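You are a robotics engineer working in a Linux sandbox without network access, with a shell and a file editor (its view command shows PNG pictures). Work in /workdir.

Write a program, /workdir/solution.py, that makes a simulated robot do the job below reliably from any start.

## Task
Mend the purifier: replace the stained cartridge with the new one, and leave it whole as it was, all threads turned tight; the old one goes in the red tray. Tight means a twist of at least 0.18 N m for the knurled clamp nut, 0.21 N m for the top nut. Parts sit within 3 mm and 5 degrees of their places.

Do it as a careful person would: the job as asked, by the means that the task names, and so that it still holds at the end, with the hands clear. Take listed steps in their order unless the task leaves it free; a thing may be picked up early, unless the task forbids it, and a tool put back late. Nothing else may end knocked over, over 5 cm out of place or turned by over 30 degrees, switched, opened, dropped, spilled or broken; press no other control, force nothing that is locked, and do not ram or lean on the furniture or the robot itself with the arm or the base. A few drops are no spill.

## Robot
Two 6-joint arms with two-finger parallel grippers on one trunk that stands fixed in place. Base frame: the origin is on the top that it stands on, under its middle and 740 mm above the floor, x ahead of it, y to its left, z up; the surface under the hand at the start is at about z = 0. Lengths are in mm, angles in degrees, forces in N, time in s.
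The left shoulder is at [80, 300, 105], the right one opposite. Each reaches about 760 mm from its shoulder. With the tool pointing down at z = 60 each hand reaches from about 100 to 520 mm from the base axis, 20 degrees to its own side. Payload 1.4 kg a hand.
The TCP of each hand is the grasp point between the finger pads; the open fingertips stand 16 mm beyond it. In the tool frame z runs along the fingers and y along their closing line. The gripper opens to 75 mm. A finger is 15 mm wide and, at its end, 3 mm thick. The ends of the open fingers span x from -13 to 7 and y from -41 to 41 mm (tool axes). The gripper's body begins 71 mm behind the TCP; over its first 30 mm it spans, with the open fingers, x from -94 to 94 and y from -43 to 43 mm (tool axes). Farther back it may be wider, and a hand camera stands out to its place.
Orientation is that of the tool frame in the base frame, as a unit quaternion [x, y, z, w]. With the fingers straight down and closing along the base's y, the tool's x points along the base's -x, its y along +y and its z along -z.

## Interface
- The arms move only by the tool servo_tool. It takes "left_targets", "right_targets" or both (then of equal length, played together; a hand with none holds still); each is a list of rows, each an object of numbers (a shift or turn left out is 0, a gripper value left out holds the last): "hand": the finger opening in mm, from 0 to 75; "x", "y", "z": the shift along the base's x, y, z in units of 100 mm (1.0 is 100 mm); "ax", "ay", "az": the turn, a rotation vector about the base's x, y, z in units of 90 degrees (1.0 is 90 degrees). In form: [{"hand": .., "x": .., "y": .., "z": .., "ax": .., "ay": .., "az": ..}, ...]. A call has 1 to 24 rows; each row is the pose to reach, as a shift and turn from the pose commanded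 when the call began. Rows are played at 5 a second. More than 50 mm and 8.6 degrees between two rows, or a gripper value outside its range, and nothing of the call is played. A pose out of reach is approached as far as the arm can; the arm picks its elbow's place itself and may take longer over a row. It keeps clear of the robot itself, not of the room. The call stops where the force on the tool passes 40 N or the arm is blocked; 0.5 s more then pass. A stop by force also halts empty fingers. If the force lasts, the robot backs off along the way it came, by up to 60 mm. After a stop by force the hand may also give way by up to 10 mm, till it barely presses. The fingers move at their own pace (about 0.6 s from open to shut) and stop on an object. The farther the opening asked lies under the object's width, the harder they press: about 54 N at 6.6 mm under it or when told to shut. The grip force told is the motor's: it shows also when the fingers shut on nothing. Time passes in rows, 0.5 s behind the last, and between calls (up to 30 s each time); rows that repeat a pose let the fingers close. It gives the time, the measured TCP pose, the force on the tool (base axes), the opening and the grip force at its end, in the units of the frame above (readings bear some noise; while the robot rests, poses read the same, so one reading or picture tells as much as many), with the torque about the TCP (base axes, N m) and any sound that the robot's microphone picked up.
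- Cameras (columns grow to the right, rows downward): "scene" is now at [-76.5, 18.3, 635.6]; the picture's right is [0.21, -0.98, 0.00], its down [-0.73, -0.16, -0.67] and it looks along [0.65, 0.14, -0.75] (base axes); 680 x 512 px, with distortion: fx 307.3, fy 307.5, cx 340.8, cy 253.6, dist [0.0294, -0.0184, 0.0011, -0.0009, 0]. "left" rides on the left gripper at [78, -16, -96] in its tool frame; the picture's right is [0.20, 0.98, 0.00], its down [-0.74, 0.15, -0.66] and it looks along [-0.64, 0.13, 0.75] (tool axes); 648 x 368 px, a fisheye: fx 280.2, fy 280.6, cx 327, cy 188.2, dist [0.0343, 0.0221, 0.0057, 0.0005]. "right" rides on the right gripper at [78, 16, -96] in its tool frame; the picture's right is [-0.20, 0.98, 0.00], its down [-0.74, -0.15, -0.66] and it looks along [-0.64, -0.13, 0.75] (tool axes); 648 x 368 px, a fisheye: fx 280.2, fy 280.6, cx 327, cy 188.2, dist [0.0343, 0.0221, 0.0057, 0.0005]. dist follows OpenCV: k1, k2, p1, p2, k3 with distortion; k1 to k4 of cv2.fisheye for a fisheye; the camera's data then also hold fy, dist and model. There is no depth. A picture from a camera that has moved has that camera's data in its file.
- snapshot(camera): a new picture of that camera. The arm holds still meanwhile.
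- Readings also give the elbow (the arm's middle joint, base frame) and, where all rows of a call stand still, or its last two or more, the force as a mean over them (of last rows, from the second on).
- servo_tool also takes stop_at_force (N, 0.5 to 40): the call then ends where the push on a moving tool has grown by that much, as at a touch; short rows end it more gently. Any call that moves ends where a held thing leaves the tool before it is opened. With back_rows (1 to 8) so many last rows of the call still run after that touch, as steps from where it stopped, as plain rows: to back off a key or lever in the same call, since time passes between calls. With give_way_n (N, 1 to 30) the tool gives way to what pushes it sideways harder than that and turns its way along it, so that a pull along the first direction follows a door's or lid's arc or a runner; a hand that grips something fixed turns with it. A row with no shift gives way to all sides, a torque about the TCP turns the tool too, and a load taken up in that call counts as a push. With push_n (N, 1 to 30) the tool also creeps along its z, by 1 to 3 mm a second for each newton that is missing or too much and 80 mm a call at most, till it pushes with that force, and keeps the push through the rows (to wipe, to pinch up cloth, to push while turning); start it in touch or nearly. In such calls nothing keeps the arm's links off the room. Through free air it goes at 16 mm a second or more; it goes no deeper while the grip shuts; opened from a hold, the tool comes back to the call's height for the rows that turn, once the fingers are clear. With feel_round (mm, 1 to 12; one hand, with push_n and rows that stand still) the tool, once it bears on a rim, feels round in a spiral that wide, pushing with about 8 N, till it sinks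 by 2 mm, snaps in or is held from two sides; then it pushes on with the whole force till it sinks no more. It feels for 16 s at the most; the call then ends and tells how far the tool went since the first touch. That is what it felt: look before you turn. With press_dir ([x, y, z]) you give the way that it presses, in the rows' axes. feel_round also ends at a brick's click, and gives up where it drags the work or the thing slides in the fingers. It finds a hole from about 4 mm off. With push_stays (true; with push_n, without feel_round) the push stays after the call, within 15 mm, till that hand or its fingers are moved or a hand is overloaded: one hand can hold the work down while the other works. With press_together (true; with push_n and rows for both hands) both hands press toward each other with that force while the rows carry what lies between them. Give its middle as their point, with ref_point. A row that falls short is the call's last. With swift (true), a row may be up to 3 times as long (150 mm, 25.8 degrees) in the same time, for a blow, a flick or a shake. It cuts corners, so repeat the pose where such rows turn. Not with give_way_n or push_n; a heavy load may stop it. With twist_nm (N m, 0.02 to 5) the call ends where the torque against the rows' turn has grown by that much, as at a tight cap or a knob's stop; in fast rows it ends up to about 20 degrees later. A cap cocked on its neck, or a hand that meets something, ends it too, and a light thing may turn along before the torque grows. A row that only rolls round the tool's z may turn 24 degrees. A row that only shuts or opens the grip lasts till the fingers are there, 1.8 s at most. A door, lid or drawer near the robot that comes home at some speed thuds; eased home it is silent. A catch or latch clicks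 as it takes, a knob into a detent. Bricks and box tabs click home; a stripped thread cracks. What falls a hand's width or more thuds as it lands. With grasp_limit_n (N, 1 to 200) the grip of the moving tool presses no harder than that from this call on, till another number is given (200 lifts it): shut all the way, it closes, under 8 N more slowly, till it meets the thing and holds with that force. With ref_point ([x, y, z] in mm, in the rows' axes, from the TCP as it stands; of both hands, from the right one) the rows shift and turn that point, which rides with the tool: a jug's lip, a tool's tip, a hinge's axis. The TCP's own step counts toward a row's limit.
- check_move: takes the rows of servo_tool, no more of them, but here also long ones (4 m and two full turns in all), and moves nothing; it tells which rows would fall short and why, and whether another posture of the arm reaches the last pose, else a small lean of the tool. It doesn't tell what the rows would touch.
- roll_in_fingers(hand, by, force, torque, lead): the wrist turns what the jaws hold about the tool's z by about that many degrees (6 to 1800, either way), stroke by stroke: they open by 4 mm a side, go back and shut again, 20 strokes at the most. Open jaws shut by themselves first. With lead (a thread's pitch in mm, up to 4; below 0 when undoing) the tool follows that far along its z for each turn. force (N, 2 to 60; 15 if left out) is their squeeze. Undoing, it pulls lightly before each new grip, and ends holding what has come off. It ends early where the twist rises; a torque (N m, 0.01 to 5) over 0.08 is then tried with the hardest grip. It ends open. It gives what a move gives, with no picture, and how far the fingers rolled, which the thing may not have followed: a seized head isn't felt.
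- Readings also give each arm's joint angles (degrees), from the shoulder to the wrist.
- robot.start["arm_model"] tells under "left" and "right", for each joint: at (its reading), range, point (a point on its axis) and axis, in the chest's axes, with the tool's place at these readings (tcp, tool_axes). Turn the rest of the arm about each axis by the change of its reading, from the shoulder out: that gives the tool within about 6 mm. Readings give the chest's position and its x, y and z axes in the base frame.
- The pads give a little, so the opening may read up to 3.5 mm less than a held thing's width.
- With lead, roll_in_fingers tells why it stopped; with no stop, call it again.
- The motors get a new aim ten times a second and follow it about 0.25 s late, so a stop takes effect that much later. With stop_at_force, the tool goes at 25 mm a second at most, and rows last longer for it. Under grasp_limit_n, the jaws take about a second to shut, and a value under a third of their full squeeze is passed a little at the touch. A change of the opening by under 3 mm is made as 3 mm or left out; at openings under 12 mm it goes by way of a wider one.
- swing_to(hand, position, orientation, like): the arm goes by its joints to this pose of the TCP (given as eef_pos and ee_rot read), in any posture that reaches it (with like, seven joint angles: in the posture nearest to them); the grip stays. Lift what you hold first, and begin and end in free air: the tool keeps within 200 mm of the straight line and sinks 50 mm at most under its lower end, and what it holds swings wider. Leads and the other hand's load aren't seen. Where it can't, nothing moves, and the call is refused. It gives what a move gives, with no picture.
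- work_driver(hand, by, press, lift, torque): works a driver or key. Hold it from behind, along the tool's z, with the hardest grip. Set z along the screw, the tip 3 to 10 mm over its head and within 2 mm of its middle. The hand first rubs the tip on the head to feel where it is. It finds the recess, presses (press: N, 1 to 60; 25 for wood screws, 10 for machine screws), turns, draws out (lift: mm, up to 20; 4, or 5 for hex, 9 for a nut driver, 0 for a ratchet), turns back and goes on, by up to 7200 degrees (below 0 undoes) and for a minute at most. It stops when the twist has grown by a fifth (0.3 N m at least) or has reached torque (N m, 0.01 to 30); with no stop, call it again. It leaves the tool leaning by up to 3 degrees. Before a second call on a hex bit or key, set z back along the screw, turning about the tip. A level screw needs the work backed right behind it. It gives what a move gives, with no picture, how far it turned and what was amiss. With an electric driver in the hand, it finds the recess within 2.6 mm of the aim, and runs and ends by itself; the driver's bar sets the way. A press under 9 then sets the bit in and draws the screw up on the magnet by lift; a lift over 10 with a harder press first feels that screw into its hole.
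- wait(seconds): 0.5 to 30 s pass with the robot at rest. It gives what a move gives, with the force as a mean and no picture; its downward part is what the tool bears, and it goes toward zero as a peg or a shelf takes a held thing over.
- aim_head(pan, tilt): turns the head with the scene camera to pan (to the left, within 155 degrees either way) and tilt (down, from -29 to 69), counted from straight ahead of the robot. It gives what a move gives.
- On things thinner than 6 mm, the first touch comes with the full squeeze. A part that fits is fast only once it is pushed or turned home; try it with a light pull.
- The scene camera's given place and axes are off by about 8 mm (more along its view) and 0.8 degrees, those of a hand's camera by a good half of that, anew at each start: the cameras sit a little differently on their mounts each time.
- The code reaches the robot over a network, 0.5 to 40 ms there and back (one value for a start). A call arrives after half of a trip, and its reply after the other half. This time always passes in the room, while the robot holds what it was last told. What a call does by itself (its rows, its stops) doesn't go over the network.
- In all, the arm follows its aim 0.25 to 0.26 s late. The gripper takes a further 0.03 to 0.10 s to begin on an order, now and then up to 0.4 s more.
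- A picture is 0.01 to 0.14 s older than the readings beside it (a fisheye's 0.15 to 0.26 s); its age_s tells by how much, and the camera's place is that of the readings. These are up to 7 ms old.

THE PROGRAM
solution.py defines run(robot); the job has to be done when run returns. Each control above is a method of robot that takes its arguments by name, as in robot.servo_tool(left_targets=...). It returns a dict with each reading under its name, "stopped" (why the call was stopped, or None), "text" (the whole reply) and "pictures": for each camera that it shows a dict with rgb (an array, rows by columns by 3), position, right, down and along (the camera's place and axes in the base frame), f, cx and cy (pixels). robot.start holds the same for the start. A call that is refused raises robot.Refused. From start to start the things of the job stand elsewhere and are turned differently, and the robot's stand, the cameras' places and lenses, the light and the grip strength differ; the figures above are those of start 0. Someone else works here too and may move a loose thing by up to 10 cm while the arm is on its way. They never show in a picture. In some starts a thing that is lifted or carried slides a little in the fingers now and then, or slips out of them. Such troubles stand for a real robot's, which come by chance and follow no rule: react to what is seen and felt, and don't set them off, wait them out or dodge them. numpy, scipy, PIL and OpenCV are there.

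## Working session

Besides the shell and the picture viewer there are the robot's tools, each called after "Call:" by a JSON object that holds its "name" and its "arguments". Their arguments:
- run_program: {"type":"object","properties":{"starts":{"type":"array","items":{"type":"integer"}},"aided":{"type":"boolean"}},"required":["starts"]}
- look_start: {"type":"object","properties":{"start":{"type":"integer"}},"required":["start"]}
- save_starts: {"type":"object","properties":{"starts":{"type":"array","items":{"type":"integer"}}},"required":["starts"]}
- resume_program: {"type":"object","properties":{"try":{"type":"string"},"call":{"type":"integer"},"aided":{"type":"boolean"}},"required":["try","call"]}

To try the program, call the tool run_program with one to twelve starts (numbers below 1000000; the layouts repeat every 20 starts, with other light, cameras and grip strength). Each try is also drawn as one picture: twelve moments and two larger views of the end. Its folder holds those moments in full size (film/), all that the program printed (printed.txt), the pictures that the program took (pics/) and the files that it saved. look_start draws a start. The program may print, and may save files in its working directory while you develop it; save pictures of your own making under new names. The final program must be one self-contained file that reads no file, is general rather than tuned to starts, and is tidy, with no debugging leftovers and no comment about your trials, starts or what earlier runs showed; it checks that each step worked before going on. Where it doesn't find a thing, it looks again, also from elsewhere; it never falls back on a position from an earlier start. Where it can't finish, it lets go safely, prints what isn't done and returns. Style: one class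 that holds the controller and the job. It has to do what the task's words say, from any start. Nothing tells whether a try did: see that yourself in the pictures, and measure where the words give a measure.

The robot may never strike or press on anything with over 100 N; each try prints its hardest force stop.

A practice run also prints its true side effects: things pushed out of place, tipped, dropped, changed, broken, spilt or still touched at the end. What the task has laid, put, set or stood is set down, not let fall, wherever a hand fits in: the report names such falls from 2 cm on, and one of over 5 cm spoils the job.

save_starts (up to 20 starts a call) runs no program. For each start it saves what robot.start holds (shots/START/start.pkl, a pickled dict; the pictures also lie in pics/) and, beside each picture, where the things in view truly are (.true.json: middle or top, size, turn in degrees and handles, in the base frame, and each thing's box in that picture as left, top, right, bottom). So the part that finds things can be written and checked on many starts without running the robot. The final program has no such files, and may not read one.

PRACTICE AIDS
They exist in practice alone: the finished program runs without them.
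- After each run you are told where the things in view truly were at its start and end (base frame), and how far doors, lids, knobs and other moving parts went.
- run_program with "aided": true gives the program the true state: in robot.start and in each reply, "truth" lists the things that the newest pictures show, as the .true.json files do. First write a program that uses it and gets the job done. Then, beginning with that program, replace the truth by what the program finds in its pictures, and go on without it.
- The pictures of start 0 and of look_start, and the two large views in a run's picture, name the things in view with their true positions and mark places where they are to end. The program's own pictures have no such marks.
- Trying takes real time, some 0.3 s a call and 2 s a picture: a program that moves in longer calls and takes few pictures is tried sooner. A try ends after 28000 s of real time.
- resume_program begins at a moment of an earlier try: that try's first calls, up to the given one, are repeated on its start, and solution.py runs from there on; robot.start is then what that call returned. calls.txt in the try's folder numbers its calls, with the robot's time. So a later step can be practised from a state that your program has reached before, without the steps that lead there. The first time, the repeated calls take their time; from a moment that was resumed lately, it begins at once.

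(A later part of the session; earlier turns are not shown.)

```bash
cd /workdir/src; cat h_rod.py i_job.py j_run.py; cat ../dev/dbg.py ../dev/r2.py ../dev/r6.py ../dev/f.sh
```

```text
    # ------------------------------------------------------------ working on the rod

    def on_axis(self, underside, heading):
        """The tool's pose that has the held part upright on the rod's axis with its underside at this height."""
        middle = self.purifier[:3, 3] + (underside + PARTS[self.held.name].height / 2) * UP
        return holding_upright(self.held.grip, middle, heading)

    def underside(self):
        return (self.tool(self.held.hand) @ self.held.grip)[2, 3] - PARTS[self.held.name].height / 2

    def grip_on_rod(self, name, *destinations):
        """Grip the topmost part of the purifier, if possible with a hand that reaches the destinations."""
        size, place = PARTS[name], self.on_rod(name)
        plan = self.plan_carry(name, place, *destinations) or self.plan_carry(name, place)
        if plan is None:
            raise RuntimeError(f"no hand can get at the {name}")
        hand, heading = plan.hand, heading_of(plan.tool)
        rise = self.purifier_top() + 22 - (size.seat + size.height - size.grip)
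        while solve_joints(self.arms[hand], lifted(plan.tool, rise)) is None:
            rise -= 4
        self.begin(plan, rise, wide_for(name))
        view = self.look(hand)
        if not self.sight_purifier(hand, view):
            self.seek_purifier(hand)
        if self.above_seat:
            self.spot_on_rod(name, view)

        def target():
            return holding_upright(plan.grip, self.on_rod(name).middle + self.above_seat * UP, heading)

        self.settle(hand, lifted(target(), rise - self.above_seat), 2.0)
        self.settle(hand, target(), 2.0)
        self.sight_purifier(hand, self.look(hand))
        self.settle(hand, target(), 0.6)
        if not self.shut(hand, name, plan.grip, rise - self.above_seat):
            raise RuntimeError(f"the fingers missed the {name}")
        return heading

    def turn(self, nut, heading, bias, pace=22.0, **options):
        """Turn the gripped nut till the hand has this heading, leaning on it upward by bias mm."""
        hand, size = self.held.hand, PARTS[self.held.name]
        lead = size.lead / 360
        turns = np.linspace(0, heading - nut.heading, int(abs(heading - nut.heading) / pace) + 2)[1:]
        targets = [self.on_axis(nut.height + bias + lead * turn, nut.heading + turn) for turn in (*turns, turns[-1])]
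        stopped = self.play(hand, targets, touching=True, swift=pace > 8, **options)
        turned = turns[-1] / 2 + wrapped(heading_of(self.tool(hand)) - nut.heading - turns[-1] / 2)
        nut.heading, nut.turned = nut.heading + turned, nut.turned + turned
        nut.height = max(nut.height + lead * turned, size.seat - 1.5)
        self.above_seat, self.drift = nut.height - size.seat, self.drift + DRIFT / 4
        return stopped

    def regrip(self, nut, heading):
        """Open the fingers round the nut, swing to this heading and grip it again."""
        hand, size = self.held.hand, PARTS[self.held.name]
        back = np.linspace(nut.heading, heading, int(abs(heading - nut.heading) / 22) + 2)
        targets = [self.on_axis(nut.height, turn) for turn in (nut.heading, *back, heading, heading)]
        if self.play(hand, targets, {1: size.width + 10, len(targets) - 1: 0}, touching=True, swift=True):
            raise RuntimeError(f"the {hand} hand was stopped")
        self.trim(hand, np.eye(6)[2])
        nut.heading = heading

    def start_turning(self, heading):
        """The state of the gripped nut, with the headings between which the hand can turn it."""
        held = self.held
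        first, last = self.swing(held.hand, held.name, held.grip, self.on_rod(held.name).middle, heading)
        return Record(heading=heading, height=self.underside(), turned=0.0, first=first, last=last)

    def unscrew(self, heading):
        """Turn the gripped nut back, at the last with a light pull, till it comes away."""
        nut, size = self.start_turning(heading), PARTS[self.held.name]
        for stroke in range(45):
            if stroke:
                self.regrip(nut, nut.first)
            self.turn(nut, nut.last, 8 if stroke and self.above_seat > 4 * size.lead else 1)
            if self.underside() > nut.height + 4.5:
                back = np.linspace(nut.heading, heading, int(abs(heading - nut.heading) / 7) + 2)
                self.play(self.held.hand, [self.on_axis(nut.height + 9, turn) for turn in back], touching=True)
                return
        raise RuntimeError(f"the {self.held.name} doesn't come off")

    def pull_off(self, name, *destinations):
        """Get the topmost part off the rod and into a hand."""
        heading = self.grip_on_rod(name, *destinations)
        hand = self.held.hand
        if PARTS[name].lead:
            self.unscrew(heading)
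        self.stack.remove(name)
        self.above_seat, self.drift = 0.0, self.drift + DRIFT
        if self.slide(hand, self.on_axis(ROD_TIP + 14, heading), 12, touching=True):
            raise RuntimeError(f"the {name} sticks")
        self.measure_grip(self.look(hand))

    def take_aim(self):
        """Look where the held part and the purifier are; how many of the purifier's edge points showed."""
        view = self.look(self.held.hand)
        self.measure_grip(view)
        return self.sight_purifier(self.held.hand, view)

    def bring_over_rod(self, name):
        """Fetch a loose part and hold it just above the rod; the hand's heading."""
        place = self.on_rod(name)
        self.pick_up(name, place)
        plan = self.plan_place(self.held.hand, name, self.held.grip, place)
        if plan is None:
            raise RuntimeError(f"the {name} sits badly in the fingers")
        hand, heading = plan.hand, heading_of(plan.tool)
        for back, aside in ((0, 0), (70, 70), (70, -70), (100, 0), (0, 70), (0, -70)):
            vantage = pose(moved(pose(turn=[0, 0, heading]), [-back, aside, place.rise])) @ plan.tool
            in_reach = solve_joints(self.arms[hand], vantage, solve_joints(self.arms[hand], plan.tool)) is not None
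            if not back and not aside or in_reach and self.room(hand, [vantage], 60, load=self.held)[0] > 12:
                self.travel(hand, vantage)
                if self.take_aim() >= 90:
                    break
        else:
            self.park()
            self.seek_purifier(hand)
        self.settle(hand, self.on_axis(ROD_TIP + 13, heading), 1.5)
        self.take_aim()
        for _ in range(2):
            self.play(hand, [self.on_axis(ROD_TIP + height, heading) for height in (11, 11, 8, 5)], touching=True)
            self.trim(hand)
        return heading

    def rub(self, heading, direction):
        """Ease the caught part off its edge, press it lightly and drag it to and fro over the rod's middle.

        The wrist is soft, so the aim goes much farther aside than the part does."""
        height, way = self.underside(), moved(pose(turn=[0, 0, direction]), [1, 0, 0])
        path = [(-2, 2), (-2.5, 1), (-2.5, -3.5)] + [(aside, -3.5) for aside in (4, 8, 12, 12, 0, -6, -9, -12, -12, 0)]
        targets = [pose(aside * way) @ self.on_axis(height + above, heading) for aside, above in path]
        self.play(self.held.hand, targets, touching=True)

    def lower_on_rod(self, heading, rest):
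        """Lower the held part till it bears at this height, rubbing it over the edges where it catches."""
        hand, rubs, looked_at = self.held.hand, 0, np.inf
        while rubs < 12 and (height := self.underside()) > PARTS[self.held.name].seat - 6:
            self.play(hand, [self.on_axis(height - depth, heading) for depth in (3.5, 7)], touching=True)
            if self.underside() < height - 2:
                continue
            if self.underside() < looked_at - 3 or rubs % 4 == 0:
                self.take_aim()
                looked_at = self.underside()
            if self.underside() < rest + 2:
                return
            self.rub(heading, heading + 180 + 112.5 * rubs)
            rubs += 1
        raise RuntimeError(f"the {self.held.name} doesn't go down the rod")

    def screw_on(self, heading, free_turns):
        """Run the held nut down its thread and tighten it, till it withstands the twist twice running."""
        nut, withstood = self.start_turning(heading), False
        for stroke in range(45):
            if stroke:
                self.regrip(nut, nut.last)
            before, slowly = nut.turned, withstood or nut.turned < -360 * free_turns
            end, pace = (max(nut.first, nut.heading - 110), 5) if slowly else (nut.first, 22)
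            stopped = "torque" in (self.turn(nut, end, -3, pace, twist_nm=TWIST) or "")
            if stopped and withstood and before - nut.turned < 40:
                return
            withstood = stopped
            if nut.turned < -360 * (THREAD_TURNS + 3):
                break
        raise RuntimeError(f"the {self.held.name} doesn't get tight")

    def put_on(self, name):
        """Bring a part down the rod to its seat, a nut screwed tight, and see that it is there."""
        size, fetched = PARTS[name], name not in self.stack
        self.retried = None if fetched else name
        heading = self.bring_over_rod(name) if fetched else self.grip_on_rod(name)
        hand = self.held.hand
        self.upside_down = name if fetched and name in self.tumbled else None
        self.lower_on_rod(heading, size.seat + THREAD_TURNS * size.lead)
        if self.upside_down and size.lead and self.underside() < size.seat + 2.5:
            raise RuntimeError(f"the thread doesn't take the {name}")
        self.upside_down = None
        self.stack += [name] if fetched else []
        self.above_seat, self.drift = self.underside() - size.seat, self.drift + DRIFT
        if size.lead:
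            self.screw_on(heading, THREAD_TURNS - 1.2 if fetched else -1)
        self.let_go(self.purifier_top() + 22 - (size.seat + size.height - size.grip))
        view = self.look(hand)
        self.sight_purifier(hand, view)
        if not self.spot_on_rod(name, view) or abs(self.above_seat) > 2:
            raise RuntimeError(f"the {name} is not on its seat")
        self.above_seat = 0.0
        self.fitted.append(name)

    # ------------------------------------------------------------ the job

    def find_dropped(self):
        """Look where a part that left the fingers has got to."""
        name, hand, left_at = self.dropped.name, self.dropped.hand, self.dropped.pose
        self.set_fingers(hand, wide_for(name))
        if name in self.stack:
            self.stack.remove(name)
            self.above_seat = 0.0
        if norm(left_at[:2, 3] - self.purifier[:2, 3]) < 40:
            self.leave_rod(hand)
            view = self.look(hand)
            self.sight_purifier(hand, view)
            if self.spot_on_rod(name, view):
                self.stack.append(name)
        if name not in self.stack:
            self.tumbled += [name] if name in HANDED else []
            if not self.spot_part(name, self.look(hand)):
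                self.seek_part(name)
        self.dropped = self.upside_down = None

    def lies_in_tray(self, name):
        return name in self.loose and np.all(np.abs(inv(self.tray) @ self.loose[name])[:2, 3] < [48, 38])

    def step(self):
        """Do what the state of the job asks for next; False when nothing is left."""
        old = "old cartridge"
        if not self.surveyed:
            self.survey()
        elif self.dropped:
            self.find_dropped()
        elif self.held and self.held.name in self.stack:
            self.let_go(0)
        elif not self.mapped:
            self.map_table()
        elif self.held and self.held.name == old:
            self.discard()
        elif self.held:
            self.park()
        elif stray := next((name for name in self.loose if name != old and self.astray(name)), None):
            self.stand_up(stray, self.on_rod(stray))
        elif self.stack[-1:] == [old]:
            self.pull_off(old, self.in_tray(old))
        elif old in self.stack or self.retried in self.stack[len(self.fitted):]:
            self.pull_off(self.stack[-1])
        elif not self.lies_in_tray(old):
            self.pick_up(old, self.in_tray(old))
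        elif self.fitted != ORDER:
            self.put_on(ORDER[len(self.fitted)])
        else:
            return False
        return True

    def mend(self):
        """Work through the job. When a trouble comes again, look afresh and go about it another way."""
        troubles = []
        while len(troubles) < MOST_SETBACKS:
            try:
                progress = len(self.stack), len(self.fitted)
                if not self.step():
                    break
                if progress != (len(self.stack), len(self.fitted)):
                    self.repeats = 0
            except (RuntimeError, self.robot.Refused) as trouble:
                print(f"Setback: {trouble}.")
                self.repeats = troubles.count(str(trouble))
                self.mapped = self.mapped and not self.repeats
                troubles.append(str(trouble))
        self.finish()

    def finish(self):
        """Set down what is still held, take the hands clear and tell what is left undone."""
        try:
            if self.held and self.held.name not in self.stack:
                self.park()
        except (RuntimeError, self.robot.Refused) as trouble:
            print(f"Setback: {trouble}.")
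        for hand in HANDS:
            try:
                if self.load_of(hand):
                    if self.held.name not in self.stack:
                        self.slide(hand, lifted(self.tool(hand), -self.underside() - 3), 10, stop_at_force=8)
                    self.let_go(30)
                self.rest(hand)
            except (RuntimeError, self.robot.Refused) as trouble:
                print(f"The {hand} hand is not clear: {trouble}.")
        undone = [f"the {name} is not fitted" for name in ORDER if name not in self.fitted]
        if not self.lies_in_tray("old cartridge"):
            undone.append("the old cartridge is not in the red tray")
        print("Not done: " + "; ".join(undone) + "." if undone else "The purifier is mended.")


def run(robot):
    Mender(robot).mend()


# ---------------- development harness
import pickle, time, base64, sys, traceback
T0=time.time()
np.set_printoptions(precision=1, suppress=True, linewidth=190)
MOST_SETBACKS=4
class Dev(Mender):
    n=0; watch=(); shots=0; log=None; tag=''
    def say(self,*a,show=False):
        if self.log is None: self.log=open('log.txt','w')
        line=f"[{self.n} t{self.reading['clock']:.0f}] "+' '.join(str(np.round(x,2)) if isinstance(x,(float,np.floating)) else str(x) for x in a)
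        self.log.write(line+'\n'); self.log.flush()
        if show: print(line)
    def call(self,control,**k):
        r=Mender.call(self,control,**k); self.n+=1
        extra={a:b for a,b in r.items() if not a.startswith(('stops so far','left_','right_','chest','head','text','clock','stopped','truth','pictures','taken','left joints','right joints'))}
        if r.get('stopped') or extra: self.say('  !',control,r.get('stopped'),extra)
        return r
    def state(self): return {k:v for k,v in self.__dict__.items() if k not in('robot','log','reading','rng')}
    def checkpoint(self,tag):
        pickle.dump(self.state(),open(f'state{self.n}.pkl','wb')); self.say('checkpoint',tag)
    def look(self,camera):
        v=Mender.look(self,camera); p=self.reading['pictures'][camera]
        pickle.dump(dict(pic=dict(p,rgb=cv2.imencode('.png',p['rgb'])[1]),camera=camera,pose=v.pose,tool=v.tool,opening=v.opening,state=self.state(),reading={a:b for a,b in self.reading.items() if a!='pictures'}),open(f'v{self.n}.pkl','wb'))
        for t in self.reading.get('truth') or []:
            if any(w in t['name'] for w in self.watch): self.say('     TRUTH',t['name'],t.get('centre'),'tilt',t.get('tilt'),'yaw',t.get('yaw'))
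        return v
    def sight_purifier(self,hand,view):
        a=view.tool.copy(); p=self.purifier; ok=Mender.sight_purifier(self,hand,view); self.say('  sight',hand,ok,view.tool[:3,3]-a[:3,3],turn_of(view.tool@inv(a)),LAST[0],'drift',(self.purifier-p)[:2,3],round(turn_of(self.purifier@inv(p))[2],1)); return ok
    def measure_grip(self,view):
        a=view.tool@self.held.grip; ok=Mender.measure_grip(self,view); b=view.tool@self.held.grip
        self.say('  grip',self.held.name,f'S{ok:.2f}',(b[:3,3]-a[:3,3])@pose(turn=[0,0,heading_of(view.tool)])[:3,:3],turn_of(b@inv(a))@view.tool[:3,:3],LAST[0],'w',view.opening); return ok
    def part_fits(self,name,view):
        f=Mender.part_fits(self,name,view); b=max(f,key=lambda x:x.score) if f else None; self.say('  spot',name,bool(f),b.pose[:3,3] if f else '',b.pose[:3,2] if f else '',LAST[1][:3]); return f
    def spot_tray(self,view):
        ok=Mender.spot_tray(self,view); self.say('  spot tray',ok,self.tray[:3,3] if ok else '',LAST[1]); return ok
    def brief(self,tag,hand,show=False):
        l=self.reading; T=self.tool(hand); o=self.purifier[:3,3]
        at=(T@self.held.grip)[:3,3]-o-UP*PARTS[self.held.name].height/2 if self.held else moved(T,GRIP_POINT)-o
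        self.say(tag,at,'hd',round(heading_of(T),1),'F',l[hand+'_ft_force'],'T',l[hand+'_ft_torque'],'w',l[hand+'_gripper_width'],show=show)
    def turn(self,nut,heading,*a,**k):
        r=Mender.turn(self,nut,heading,*a,**k); self.brief(f'  turn {nut.turned:.0f} h{nut.height:.1f} {a} {r}',self.held.hand); return r
    def regrip(self,nut,heading):
        Mender.regrip(self,nut,heading); self.brief('  regrip',self.held.hand)
    def bottom(self):
        T=self.tool(self.held.hand); return (moved(T@self.held.grip,[0,0,-PARTS[self.held.name].height/2])-self.purifier[:3,3])@pose(turn=[0,0,heading_of(T)])[:3,:3]
    def play(self,hand,targets,*a,**k):
        r=Mender.play(self,hand,targets,*a,**k); who=sys._getframe(1).f_code.co_name; who=sys._getframe(2).f_code.co_name if who=='play' else who
        if who in('lower_on_rod','bring_over_rod','rub') and self.held:
            F=np.array(self.reading[hand+'_ft_force'])@pose(turn=[0,0,heading_of(self.tool(hand))])[:3,:3]
            self.say('    '+('hover' if who[0]=='b' else 'RUB' if who=='rub' else 'down'),self.held.name,self.bottom(),'F',F)
        return r
    def lower_on_rod(self,heading,rest):
        n=self.n; Mender.lower_on_rod(self,heading,rest); self.say('  GATE',self.held.name,rest,'calls',self.n-n,self.bottom())
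    def spot_on_rod(self,name,view):
        ok=Mender.spot_on_rod(self,name,view); self.say('  on rod',name,ok,self.above_seat,LAST[0]); return ok
    def step(self):
        self.checkpoint(f'stack {self.stack[-1:]} held {self.held and self.held.name} fitted {len(self.fitted)} wall {time.time()-T0:.0f}')
        try: return Mender.step(self)
        except Exception as e:
            self.say('SETBACK',repr(e),[f'{f.name}:{f.lineno}' for f in traceback.extract_tb(e.__traceback__)][1:],show=not isinstance(e,RuntimeError)); raise
    def press_down(self,hand,*a):
        r=Mender.press_down(self,hand,*a); self.brief(f'  press {r:.1f}',hand); return r
    def shut(self,hand,name,grip,*a):
        self.brief('  before shut '+name,hand); r=Mender.shut(self,hand,name,grip,*a); self.brief(f'  shut {r}',hand); return r
    def travel(self,hand,goal,opening=None):
        Mender.travel(self,hand,goal,opening); T=self.tool(hand); self.say('  travel',hand,goal[:3,3],'hd',round(heading_of(T)),'pitch',round(np.degrees(np.arcsin(-T[2,0]))),'miss',T[:3,3]-goal[:3,3],'w',self.opening(hand))
LAST=['','']
_fit_edges,_find_body=fit_edges,find_body
def fit_edges(*a,**k):
    f=_fit_edges(*a,**k); LAST[0]=f's{f.support:.2f} n{f.count}'; return f
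def find_body(*a,**k):
    f=_find_body(*a,**k); LAST[1]=[f'{x.score:.2f}/{x.support:.2f}' for x in f]; return f
def make(robot):
    m=Dev(robot)
    if STATE:
        s=pickle.loads(base64.b64decode(STATE)); m.__dict__.update(s)
    return m
def run(robot):
    m=make(robot)
    try: m.mend()
    except Exception: m.say(traceback.format_exc()[-700:],show=True)
    m.say('END fitted',len(m.fitted),f'wall {time.time()-T0:.0f}',show=True)
import random
MOST_SETBACKS=14
class Dev2(Dev):
    """lets go of parts on purpose soon after they are lifted, to practise recovering them"""
    began=0; armed=None; left=4; chance=0.45
    def step(self):
        self.began=self.n; return Dev.step(self)
    def state(self): return {k:v for k,v in Dev.state(self).items() if k not in('armed',)}
    def call(self,control,**k):
        if self.n-self.began>330 or self.reading['clock']>1500: raise KeyboardInterrupt('step too long')
        return Dev.call(self,control,**k)
    def shut(self,hand,name,grip,*a):
        r=Dev.shut(self,hand,name,grip,*a); self.armed=None
        if r and self.left and self.rng.random()<self.chance and self.reading['clock']<1000: self.armed=(self.tool(hand)[:3,3],self.rng.uniform(42,85))
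        return r
    def push(self,name):
        self.say('PUSH',name,self.loose[name][:3,3],self.loose[name][:3,2],show=True); Dev.push(self,name); self.say('PUSHED',self.loose[name][:3,3],self.loose[name][:3,2],show=True)
    def play(self,hand,targets,*a,**k):
        held=self.load_of(hand)
        if held and self.armed:
            far=[i for i,T in enumerate(targets) if norm(T[:3,3]-self.armed[0])>self.armed[1]]
            if far:
                i=far[0]; self.armed=None; self.left-=1; self.watch=(held.name,); rows=[*targets[:i+2]]; rows+=[rows[-1]]*(i+3-len(rows))
                self.held=None; Mender.play(self,hand,rows,{max(i-1,0):min(75,PARTS[held.name].width+7)},touching=k.get('touching',False)); self.held=held
                self.say('INDUCED',held.name,(self.tool(hand)@held.grip)[:3,3],show=True); self.check_hold(hand,'left the tool')
        return Dev.play(self,hand,targets,*a,**k)
def run(robot):
    m=Dev2(robot); m.rng=random.Random(int(abs(robot.start['pictures']['scene']['rgb'].astype(float).sum())))
    if STATE: m.__dict__.update(pickle.loads(base64.b64decode(STATE)))
    try: m.mend()
    except BaseException: m.say(traceback.format_exc()[-300:],show=True)
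    m.say('END fitted',len(m.fitted),f'wall {time.time()-T0:.0f}',show=True)
f () 
{ 
    awk -F'[[ ]' -v a=$2 -v b=$3 '$2>=a && $2<=b' ${RUN:-027}_start$1/log.txt | grep -v "turn \|regrip\|hover\|down \|RUB" | awk '/TRUTH/{k=$0; sub(/^[^ ]* [^ ]* */,"",k); if(k==last) next; last=k} {print}' | cut -c1-${4:-150}
}
```

```bash
cd /workdir/src; cat c_vision.py d_find.py
```

```text
# ---------------------------------------------------------------- cameras and colours

TABLE_RGB = np.array([125.0, 82.0, 50.0])
# How things look once a picture is balanced to give the table the colour above.
SHADES = {
    "table": [(125, 82, 50), (70, 45, 27), (160, 115, 85), (140, 85, 40)],
    "wood": [(170, 135, 85), (110, 88, 55)],
    "white": [(200, 200, 195), (135, 135, 130), (150, 132, 115)],
    "black": [(30, 30, 30), (62, 62, 62), (58, 48, 44)],
    "blue": [(45, 95, 190), (22, 42, 90), (75, 115, 180), (75, 90, 108), (48, 58, 72)],
    "orange": [(225, 122, 28), (195, 108, 42), (135, 70, 22), (208, 120, 66)],
    "brass": [(150, 114, 50), (110, 82, 32), (76, 57, 26), (232, 198, 112), (105, 68, 20), (88, 48, 10), (72, 34, 4)],
    "red": [(160, 42, 38), (90, 20, 18), (190, 80, 72)],
}


def colour_features(rgb):
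    red, green, blue = np.moveaxis(np.log(np.asarray(rgb, np.float32) + 6), -1, 0)
    return np.stack([(red - green) / 0.06, (blue - green) / 0.09, (red + green + blue) / 0.75], -1)


def colour_maps(image):
    """For each colour, how likely each pixel is to show it."""
    features = colour_features(np.maximum(cv2.GaussianBlur(image, (0, 0), 0.8), 0))
    maps = {name: sum((1 + np.sum((features - shade) ** 2, -1) / 8) ** -5 for shade in colour_features(shades))
            for name, shades in SHADES.items()}
    total = sum(maps.values())
    return {name: weight / total for name, weight in maps.items()}


def lens_of(picture):
    return Record(focal=np.array([picture["f"], picture["fy"]]), centre=np.array([picture["cx"], picture["cy"]]),
                  dist=np.array(picture["dist"], float), fisheye=picture["model"] == "fisheye")


def given_pose(picture):
    result = pose(picture["position"])
    result[:3, :3] = Rotation.from_matrix(np.array([picture[k] for k in ("right", "down", "along")]).T).as_matrix()
    return result


def pixels(view, points):
    """Where points of the base frame show in the view."""
    local, k = (points - view.pose[:3, 3]) @ view.pose[:3, :3], view.lens.dist
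    if view.lens.fisheye:
        across = np.hypot(local[..., 0], local[..., 1]) + 1e-9
        angle = np.arctan2(across, local[..., 2])
        flat = local[..., :2] * (angle * np.polyval([*k[::-1], 1], angle ** 2) / across)[..., None]
    else:
        x, y = np.clip(np.moveaxis(local[..., :2] / np.maximum(local[..., 2:], 1), -1, 0), -1.6, 1.6)
        square = x * x + y * y
        gain = np.polyval([k[4], k[1], k[0], 1], square)
        flat = np.stack([x * gain + 2 * k[2] * x * y + k[3] * (square + 2 * x * x),
                         y * gain + 2 * k[3] * x * y + k[2] * (square + 2 * y * y)], -1)
    return flat * view.lens.focal + view.lens.centre


def rays(view, spots):
    """The directions in the base frame that these pixels look along."""
    flat = (np.asarray(spots, float) - view.lens.centre) / view.lens.focal
    if view.lens.fisheye:
        angles = np.linspace(0, 1.6, 400)
        angle = np.interp(norm(flat, axis=1), angles * np.polyval([*view.lens.dist[::-1], 1], angles ** 2), angles)
        local = np.c_[unit(flat) * np.sin(angle)[:, None], np.cos(angle)]
    else:
        local = np.c_[cv2.undistortPoints(flat[:, None], np.eye(3), view.lens.dist)[:, 0], np.ones(len(flat))]
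    return unit(local) @ view.pose[:3, :3].T


def sampled(image, spots):
    spots = np.asarray(spots, np.float32)
    grid = spots if spots.ndim == 3 else spots[None]
    values = cv2.remap(image, grid[..., 0], grid[..., 1], cv2.INTER_LINEAR, borderMode=cv2.BORDER_CONSTANT)
    return values if spots.ndim == 3 else values[0]


def in_frame(view, spots, margin=4):
    height, width = view.image.shape[:2]
    inside = np.all((spots > margin) & (spots < [width - 1 - margin, height - 1 - margin]), -1)
    return inside & (norm((spots - view.lens.centre) / view.lens.focal, axis=-1) < 1.1)


def make_view(picture, camera_pose, tool=None, opening=0.0):
    """A picture with the pose of its camera, balanced on the colour of the table."""
    view = Record(lens=lens_of(picture), pose=camera_pose, tool=tool, opening=opening)
    image = picture["rgb"].astype(np.float32)
    spots = np.mgrid[3:image.shape[1]:6, 3:image.shape[0]:6].reshape(2, -1).T
    colours = image[spots[:, 1], spots[:, 0]] + 1
    ratios = colours[:, 1:] / colours[:, :1]
    table = np.all((ratios > [0.5, 0.25]) & (ratios < [0.76, 0.58]), 1) & (rays(view, spots)[:, 2] < -0.6)
    if table.sum() > 100:
        image *= (TABLE_RGB / np.median(colours[table], 0)).astype(np.float32)
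    view.image = cv2.GaussianBlur(image, (0, 0), 0.5)
    view.colours = colour_maps(image)
    return view


# ---------------------------------------------------------------- fitting models to edges

def silhouette(solid, eye, spacing):
    """Points along the solid's outline as seen from the eye, with tangents and outward normals."""
    middle = solid.core.mean(0)
    sight, offsets = unit(middle - eye), solid.core - eye
    across = unit(np.cross(sight, [0.3, 0.5, 0.8]))
    flat = offsets @ np.c_[across, np.cross(sight, across)] / np.maximum(offsets @ sight, 1)[:, None]
    corners = solid.core[cv2.convexHull(flat.astype(np.float32), returnPoints=False)[:, 0]]
    sides = np.roll(corners, -1, 0) - corners
    normals = unit(np.cross(corners - eye, sides))
    normals *= np.sign(np.sum(normals * (corners - middle), 1))[:, None]
    lengths = np.r_[0, np.cumsum(norm(sides, axis=1))]
    place = np.interp(np.arange(spacing / 2, lengths[-1], spacing), lengths, np.arange(len(lengths)))
    side, share = place.astype(int), place[:, None] % 1
    return corners[side] + share * sides[side] + solid.fillet * normals[side], unit(sides)[side], normals[side]


def unhidden(view, points, screens):
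    """Which points are hidden neither by the fingers nor by the screens, pairs of pose and solids."""
    toward = view.pose[:3, 3] - points
    reach = norm(toward, axis=1)[:, None]
    steps = np.arange(2.5, min(reach.max(), 420), 2.5)
    path = points[:, None] + unit(toward)[:, None] * np.minimum(steps, reach)[..., None]
    clear = in_frame(view, pixels(view, points))
    for placed, solids in screens:
        local = moved(inv(placed), path)
        for solid in solids:
            clear &= solid.distance(local).min(1) > 0.2
    if view.tool is not None:
        clear &= finger_distance(moved(inv(view.tool), path), view.opening).min(1) > 1.0
    return clear


def model_edges(view, solids, placed, screens, with_rims):
    """The edges of a body that the view should show, in the body's axes."""
    eye, edges = moved(inv(placed), view.pose[:3, 3]), []
    for solid in solids:
        lines = [(*silhouette(solid, eye, max(2.0, norm(eye) / 90)), solid.colour)]
        for rim, facing in solid.rims if with_rims else []:
            if (eye - rim[0]) @ facing > 0:
                outward = unit(rim - rim.mean(0))
                inner = (solid.distance(rim + outward) < 0.5) | (outward @ unit(eye - rim.mean(0)) > 0.2)
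                lines.append((rim[inner], np.cross(UP, outward)[inner], outward[inner], None))
        others = [(placed, [other for other in solids if other is not solid]), *screens]
        for points, tangents, normals, colour in lines:
            seen = unhidden(view, moved(placed, points), others) if len(points) else []
            if np.any(seen):
                edges.append(Record(points=points[seen], tangents=tangents[seen], normals=normals[seen], colour=colour))
    return edges


def projected_edge(view, edge, placed):
    """An edge's pixels and its outward normals in the picture."""
    spots, ahead, beside = (pixels(view, moved(placed, edge.points + 0.1 * step))
                            for step in (0, edge.tangents, edge.normals))
    across = unit(ahead - spots)[:, ::-1] * [-1, 1]
    return spots, across * np.sign(np.sum(across * (beside - spots), 1))[:, None]


def match_edge(view, edge, placed, reach):
    """Search across an edge for where it is in the picture: spots, normals and weights."""
    spots, across = projected_edge(view, edge, placed)
    along = across[:, ::-1] * [-1, 1]
    offsets = np.arange(-reach - 3, reach + 3.1, 0.5)
    line = spots[:, None] + offsets[:, None] * across[:, None]
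    profile = sum(sampled(view.image, line + step * along[:, None]) for step in (-1, 0, 1)) / 3
    contrast = 10 * norm(profile[:, 8:-4] - profile[:, 4:-8], axis=2) / np.sqrt(profile[:, 6:-6].mean(2) + 40)
    score, offsets = contrast, offsets[6:-6]
    if edge.colour:
        likeness = sampled(view.colours[edge.colour], line)
        score = contrast * (0.15 + likeness[:, :-12]) * (1.2 - likeness[:, 12:])
    rows = np.arange(len(spots))
    rough = np.argmax(np.minimum(score, 30 + 0.2 * score) * np.exp(-0.5 * (offsets / reach) ** 2), 1)
    best = np.argmax(contrast * (np.abs(np.arange(len(offsets)) - rough[:, None]) <= 2), 1).clip(1, len(offsets) - 2)
    before, peak, after = (contrast[rows, best + step] for step in (-1, 0, 1))
    shift = offsets[best] + 0.25 * np.clip((before - after) / np.minimum(before - 2 * peak + after, -1e-6), -2, 2)
    weights = np.clip((score[rows, rough] - 4) / 14, 0, 1) * (peak >= np.maximum(before, after))
    return spots + shift[:, None] * across, across, weights


def match_shift(view, edges, placed, reach):
    """Like match_edge for a body that may be far off: all its edges are slid together."""
    spots, across = map(np.concatenate, zip(*(projected_edge(view, edge, placed) for edge in edges)))
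    shifts = np.mgrid[-reach:reach + 1:2, -reach:reach + 1:2].reshape(2, -1).T
    score = np.zeros(len(shifts))
    for edge in edges:
        if edge.colour not in (None, "table"):
            own, outward = projected_edge(view, edge, placed)
            inside, outside = (sampled(view.colours[edge.colour], shifts[:, None] + own + side * outward)
                               for side in (-4, 4))
            score += np.sum(inside * (1.2 - outside), 1)
    best = shifts[np.argmax((score + 1) * (1 - 0.2 * np.sum(shifts ** 2, 1) / reach ** 2))]
    return spots + best, across, np.full(len(spots), 20.0)


def fit_edges(view, edges_at, start, prior, pivot, reaches):
    """Fit a body's pose to the picture, given the covariance of its shift and its turn about the pivot.

    support is the share of its visible edges that were found where they should be."""
    change, stiffness = np.zeros(6), inv(prior)
    result = Record(pose=start, change=change, covariance=prior, support=0.0, count=0)
    for reach in reaches:
        edges = edges_at(result.pose, reach)
        if not edges:
            return Record(pose=start, change=np.zeros(6), covariance=prior, support=0.0, count=0)
        points = np.vstack([edge.points for edge in edges])
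        if reach > 12:
            spots, across, weights = match_shift(view, edges, result.pose, reach)
        else:
            matches = [match_edge(view, edge, result.pose, reach) for edge in edges]
            spots, across, weights = map(np.concatenate, zip(*matches))

        def misses(trial):
            return np.sum((pixels(view, moved(nudged(start, trial, pivot), points)) - spots) * across, 1)

        for width in (0.5, 0.3, 0.2, 0.2):
            miss = misses(change)
            slopes = np.array([misses(change + 0.01 * axis) - miss for axis in np.eye(6)]).T / 0.01
            trust = weights / (1 + (miss / (width * reach + 0.2)) ** 2) / (0.4 * reach + 0.2) ** 2
            covariance = inv(slopes.T @ (trust[:, None] * slopes) + stiffness)
            change = change - covariance @ (slopes.T @ (trust * miss) + stiffness @ change)
        found = (weights > 0.2) & (np.abs(misses(change)) < 1.0)
        result = Record(pose=nudged(start, change, pivot), change=change, covariance=covariance,
                        support=found.mean(), count=int(found.sum()))
    return result


def fit_body(view, solids, start, prior, screens=(), pivot=None, reaches=(9, 6, 4, 3, 2, 2)):
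    return fit_edges(view, lambda placed, reach: model_edges(view, solids, placed, screens, reach <= 6),
                     start, prior, start[:3, 3] if pivot is None else pivot, reaches)


def spread(shift, turn, axes=np.eye(4)):
    """The covariance of a shift and a turn with these deviations along these axes."""
    frame = np.kron(np.eye(2), axes[:3, :3])
    return frame @ np.diag(np.r_[np.broadcast_to(shift, 3), np.broadcast_to(turn, 3)] ** 2.0) @ frame.T


def finger_edges(view):
    """The outline of both fingers in tool axes."""
    eye, edges = moved(inv(view.tool), view.pose[:3, 3]), []
    for side in (-1, 1):
        lines = [(FINGER_BACK, 1, (3, 14, 16))]
        if view.opening / 2 - side * eye[1] > 10:
            lines.append((FINGER_FRONT, -1, (4, 24)))
        for corners, outward, counts in lines:
            corners = (corners + [0, view.opening / 2, 0]) * [1, side, 1]
            for first, last, count in zip(corners, corners[1:], counts):
                share = np.linspace(0.25, 0.75, count) if count < 5 else np.linspace(0.08, 0.85, count)
                edges.append(Record(points=first + share[:, None] * (last - first), colour="black",
                                    tangents=np.tile(unit(last - first), (count, 1)),
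                                    normals=np.tile([0, outward * side, 0] if count > 3 else UP, (count, 1))))
    return edges


# ---------------------------------------------------------------- finding things

def outlines(view, solids, placed):
    """The solids, the farthest first, each with its outline in the picture."""
    eye = moved(inv(placed), view.pose[:3, 3])
    ordered = sorted(solids, key=lambda solid: -norm(solid.core.mean(0) - eye))
    return [(solid, pixels(view, moved(placed, silhouette(solid, eye, 3.0)[0]))) for solid in ordered]


def cover_map(view, screens):
    """For each pixel, the height of the tallest screen that it shows: 0 for none, 255 for the hand's fingers.

    A screen can hide only such things as reach down below its top."""
    height, width = view.image.shape[:2]
    spots = np.mgrid[0:height:4, 0:width:4][::-1].reshape(2, -1).T + 1.5
    clear = in_frame(view, spots, 0)
    if view.tool is not None:
        path = view.pose[:3, 3] + rays(view, spots)[:, None] * np.arange(50, 180, 3.0)[:, None]
        clear &= finger_distance(moved(inv(view.tool), path), view.opening).min(1) > 1.5
    cover = np.kron(~clear.reshape(-(-height // 4), -1), np.full((4, 4), 255, np.uint8))[:height, :width]
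    for placed, solids in screens:
        if (placed[:3, 3] - view.pose[:3, 3]) @ view.pose[:3, 2] > 30:
            margin = min(6 * view.lens.focal[0] / norm(placed[:3, 3] - view.pose[:3, 3]), 8)
            for solid, outline in outlines(view, solids, placed):
                patch, corners = np.zeros((height, width), np.uint8), [np.int32(np.round(outline))]
                top = np.clip(moved(placed, solid.core)[:, 2].max() + solid.fillet, 10, 255)
                cv2.fillPoly(patch, corners, top)
                cv2.polylines(patch, corners, True, top, int(2 * margin) + 1)
                cover = np.maximum(cover, patch)
    return cover


def resemblance(view, solids, placed, cover):
    """From 0 to 1, how well the colours in and round the body's outline agree with it."""
    drawn = outlines(view, solids, placed)
    corners = np.vstack([outline for _, outline in drawn])
    rim = int(np.clip(0.12 * np.ptp(corners, axis=0).min(), 2, 12))
    left, top = np.maximum(np.floor(corners.min(0)).astype(int) - rim - 1, 0)
    right, bottom = np.maximum(np.ceil(corners.max(0)).astype(int) + rim + 2, 0)
    window = np.s_[top:bottom, left:right]
    usable = cover[window] < max(0, min(moved(placed, solid.core)[:, 2].min() for solid in solids)) + 5
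    labels = np.zeros(usable.shape, np.uint8)
    if not labels.size:
        return 0.0
    for label, (_, outline) in enumerate(drawn, 1):
        cv2.fillPoly(labels, [np.int32((outline - [left, top]) * 16)], label, shift=4)
    scores, areas = [], []
    for label, (solid, _) in enumerate(drawn, 1):
        inside = (labels == label) & usable
        if solid.colour and inside.sum() > 5:
            around = cv2.dilate(inside.astype(np.uint8), np.ones((2 * rim + 1,) * 2)) > 0
            around &= (labels == 0) & usable
            likeness = view.colours[solid.colour][window]
            spill = likeness[around].mean() if around.any() and solid.colour != "table" else 0.0
            scores.append(likeness[inside].mean() * (1 - 0.8 * spill))
            areas.append(inside.sum())
    whole = cv2.contourArea(cv2.convexHull(corners.astype(np.float32)))
    return np.average(scores, weights=np.sqrt(areas)) * min(1.0, 1.8 * sum(areas) / whole) if scores else 0.0


FLAT_STANCES = [pose(turn=[0, 0, yaw]) for yaw in range(0, 180, 15)]


def stances_of(name):
    """The poses that a part can rest in on a level top."""
    size = PARTS[name]
    lying = [pose(size.radius * UP, [0, 0, yaw]) @ pose(turn=[0, 90, 0]) for yaw in range(0, 360, 15)]
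    return [pose(size.height / 2 * UP), *lying]


def at_rest(placed, may_lean=False):
    """The upright or lying pose of a part that is nearest to this one."""
    tilt = tilt_of(placed)
    if abs(tilt - 90) > 45:
        return pose(placed[:3, 3])
    return pose(placed[:3, 3], [0, 0, bearing(placed[:3, 2])]) @ pose(turn=[0, tilt if may_lean else 90, 0])


def refine_body(view, solids, placed, screens, cover, reaches, leaning=False):
    """Fit a resting body from a guess of its pose, and score the fit from 0 to 1."""
    size = np.ptp(np.vstack([solid.core for solid in solids]), axis=0).max()
    scale = size * view.lens.focal[0] / norm(placed[:3, 3] - view.pose[:3, 3])
    prior = spread([15, 15, 8], 12) if leaning else spread([15, 15, 0.5 if view.tool is None else 4], [0.7, 0.7, 12])
    fit = fit_body(view, solids, placed, prior, screens, reaches=[*(r for r in reaches if r < scale / 4), 4, 3, 2, 2])
    fit.score = resemblance(view, solids, fit.pose, cover) * min(1.0, 0.4 + fit.support)
    return fit


def guess_poses(view, solids, stances, floor, cover):
    """Poses on a floor that put the body's first solid at a patch of its colour, each with its resemblance."""
    eye, key, guesses = view.pose[:3, 3], solids[0], []
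    mask = ((view.colours[key.colour] > 0.45) & (cover < floor.height + 5)).astype(np.uint8)
    _, _, sizes, middles = cv2.connectedComponentsWithStats(cv2.morphologyEx(mask, cv2.MORPH_OPEN, np.ones((2, 2))))
    for area, ray in zip(sizes[1:, cv2.CC_STAT_AREA], rays(view, middles)[1:]):
        trials = []
        for stance in stances if ray[2] < -0.2 else []:
            middle = moved(stance, key.core.mean(0))
            distance = (middle[2] + floor.height - eye[2]) / ray[2]
            filled = area / (np.ptp(key.core, axis=0).max() * view.lens.focal[0] / distance) ** 2
            if distance > 0 and 0.06 < filled < 3 and floor.bears(eye + ray * distance):
                placed = pose(eye + ray * distance - middle) @ stance
                trials.append((resemblance(view, solids, placed, cover), placed))
        trials.sort(key=lambda trial: -trial[0])
        guesses += trials[:2] + [trial for trial in trials[2:] if trial[1][2, 2] > 0.9][:1]
    return guesses


def find_body(view, solids, stances, floors, screens=(), last=None, may_lean=False):
    """Fit the body at its last place, or else wherever it may rest on one of the floors; the fits, best first."""
    cover = cover_map(view, screens)
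    for reaches in ((12, 9, 6), (24, 12, 9, 6)) if last is not None else ():
        fit = refine_body(view, solids, last, screens, cover, reaches)
        if fit.support > 0.75 and fit.count > 25 and fit.score > 0.1:
            fit.score = 1.0
            return [fit]
    guesses = [] if last is None else [(resemblance(view, solids, last, cover), last)]
    guesses += [guess for floor in floors for guess in guess_poses(view, solids, stances, floor, cover)]
    guesses.sort(key=lambda guess: -guess[0])
    fits = [refine_body(view, solids, placed, screens, cover, (16, 12, 9, 6)) for score, placed in guesses[:5]
            if score > 0.15]
    fits.sort(key=lambda fit: -fit.score)
    for level in [fit for fit in fits[:3] if may_lean and fit.support < 0.7]:
        fit = refine_body(view, solids, level.pose, screens, cover, (12, 12, 9, 9, 6, 6), leaning=True)
        fits += [fit] if fit.support > max(0.63, level.support + 0.12) else []
    return sorted(fits, key=lambda fit: -fit.score)


def find_leaflet(view):
    """The pose of the leaning leaflet, from the nearest long line between table and white, or None."""
    along = np.arange(-205, 206, 10.0)
    fronts, middles = np.mgrid[330:580:5, -400:451:25].reshape(2, -1)
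    found = []
    for yaw in range(-24, 25, 2):
        def shown(colour, back, height):
            line = moved(pose(turn=[0, 0, yaw]), np.c_[np.full_like(along, back), along, np.full_like(along, height)])
            return sampled(view.colours[colour], pixels(view, np.c_[fronts, middles, 0 * fronts][:, None] + line))

        scores = np.mean(shown("table", -9, 0) * shown("white", 5, 7) * (0.5 + 0.5 * shown("white", 110, 150)), 1)
        found += [(score, front, middle, yaw) for score, front, middle in zip(scores, fronts, middles) if score > 0.35]
    if not found:
        return None
    _, front, middle, yaw = max(found, key=lambda line: line[0] - line[1] / 600)
    return pose([front, middle, 0], [0, 0, yaw]) @ pose(turn=[0, LEAFLET_LEAN, 0])


def bare_table(view, points, screens=()):
    """Which points of the table the view shows as bare, and which it shows at all."""
    spots = pixels(view, points)
    seen = sampled(np.float32(cover_map(view, screens) == 0), spots) > 0.9
    return seen & (sampled(view.colours["table"], spots) > 0.4), seen
```

```bash
export RUN=028; source /workdir/dev/f.sh; cd /workdir/runs; grep -n "INDUCED\|SETBACK" 028_start61/log.txt | cut -c1-200 | head -20; echo; grep -n "INDUCED\|SETBACK" 028_start64/log.txt | cut -c1-200 | head -20
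```

```text
21:[39 t58] INDUCED new cartridge [271.  279.7 130.9]
22:[39 t58] SETBACK RuntimeError('the new cartridge slipped out of the fingers') ['step:1802', 'stand_up:1539', 'park:1499', 'travel:1923', 'travel:960', 'play:1961', 'check_hold:849']
93:[120 t215] INDUCED housing [250.2 -64.8 169. ]
94:[120 t215] SETBACK RuntimeError('the housing slipped out of the fingers') ['step:1806', 'pull_off:1663', 'slide:853', 'play:1961', 'check_hold:849']
108:[128 t224] SETBACK RuntimeError('the purifier was not where it was expected') ['step:1806', 'pull_off:1657', 'grip_on_rod:1598', 'seek_purifier:1195']
118:[134 t232] SETBACK RuntimeError('the purifier was not where it was expected') ['step:1806', 'pull_off:1657', 'grip_on_rod:1598', 'seek_purifier:1195']
134:[143 t249] SETBACK RuntimeError('the purifier was not where it was expected') ['step:1806', 'pull_off:1657', 'grip_on_rod:1598', 'seek_purifier:1195']
150:[152 t271] SETBACK RuntimeError('the purifier was not where it was expected') ['step:1806', 'pull_off:1657', 'grip_on_rod:1598', 'seek_purifier:1195']
166:[161 t286] SETBACK RuntimeError('the purifier was not where it was expected') ['step:1806', 'pull_off:1657', 'grip_on_rod:1598', 'seek_purifier:1195']
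182:[170 t303] SETBACK RuntimeError('the purifier was not where it was expected') ['step:1806', 'pull_off:1657', 'grip_on_rod:1598', 'seek_purifier:1195']
198:[179 t326] SETBACK RuntimeError('the purifier was not where it was expected') ['step:1806', 'pull_off:1657', 'grip_on_rod:1598', 'seek_purifier:1195']
214:[188 t342] SETBACK RuntimeError('the purifier was not where it was expected') ['step:1806', 'pull_off:1657', 'grip_on_rod:1598', 'seek_purifier:1195']
230:[197 t360] SETBACK RuntimeError('the purifier was not where it was expected') ['step:1806', 'pull_off:1657', 'grip_on_rod:1598', 'seek_purifier:1195']
246:[206 t382] SETBACK RuntimeError('the purifier was not where it was expected') ['step:1806', 'pull_off:1657', 'grip_on_rod:1598', 'seek_purifier:1195']
262:[215 t399] SETBACK RuntimeError('the purifier was not where it was expected') ['step:1806', 'pull_off:1657', 'grip_on_rod:1598', 'seek_purifier:1195']
278:[224 t416] SETBACK RuntimeError('the purifier was not where it was expected') ['step:1806', 'pull_off:1657', 'grip_on_rod:1598', 'seek_purifier:1195']

50:[71 t125] INDUCED top nut [300.3 -37.4 211.3]
51:[71 t125] SETBACK RuntimeError('the top nut slipped out of the fingers') ['step:1800', 'park:1499', 'travel:1923', 'travel:960', 'play:1961', 'check_hold:849']
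66:[85 t143] INDUCED housing [369.9 -43.6 169.6]
67:[85 t143] SETBACK RuntimeError('the housing slipped out of the fingers') ['step:1806', 'pull_off:1663', 'slide:853', 'play:1961', 'check_hold:849']
81:[93 t152] SETBACK RuntimeError('the purifier was not where it was expected') ['step:1806', 'pull_off:1657', 'grip_on_rod:1598', 'seek_purifier:1195']
91:[99 t161] SETBACK RuntimeError('the purifier was not where it was expected') ['step:1806', 'pull_off:1657', 'grip_on_rod:1598', 'seek_purifier:1195']
107:[111 t181] SETBACK RuntimeError('the purifier was not where it was expected') ['step:1806', 'pull_off:1657', 'grip_on_rod:1598', 'seek_purifier:1195']
123:[121 t204] SETBACK RuntimeError('the purifier was not where it was expected') ['step:1806', 'pull_off:1657', 'grip_on_rod:1598', 'seek_purifier:1195']
139:[133 t221] SETBACK RuntimeError('the purifier was not where it was expected') ['step:1806', 'pull_off:1657', 'grip_on_rod:1598', 'seek_purifier:1195']
155:[144 t240] SETBACK RuntimeError('the purifier was not where it was expected') ['step:1806', 'pull_off:1657', 'grip_on_rod:1598', 'seek_purifier:1195']
171:[153 t263] SETBACK RuntimeError('the purifier was not where it was expected') ['step:1806', 'pull_off:1657', 'grip_on_rod:1598', 'seek_purifier:1195']
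187:[164 t279] SETBACK RuntimeError('the purifier was not where it was expected') ['step:1806', 'pull_off:1657', 'grip_on_rod:1598', 'seek_purifier:1195']
203:[177 t302] SETBACK RuntimeError('the purifier was not where it was expected') ['step:1806', 'pull_off:1657', 'grip_on_rod:1598', 'seek_purifier:1195']
219:[187 t327] SETBACK RuntimeError('the purifier was not where it was expected') ['step:1806', 'pull_off:1657', 'grip_on_rod:1598', 'seek_purifier:1195']
235:[199 t345] SETBACK RuntimeError('the purifier was not where it was expected') ['step:1806', 'pull_off:1657', 'grip_on_rod:1598', 'seek_purifier:1195']
251:[210 t366] SETBACK RuntimeError('the purifier was not where it was expected') ['step:1806', 'pull_off:1657', 'grip_on_rod:1598', 'seek_purifier:1195']
```

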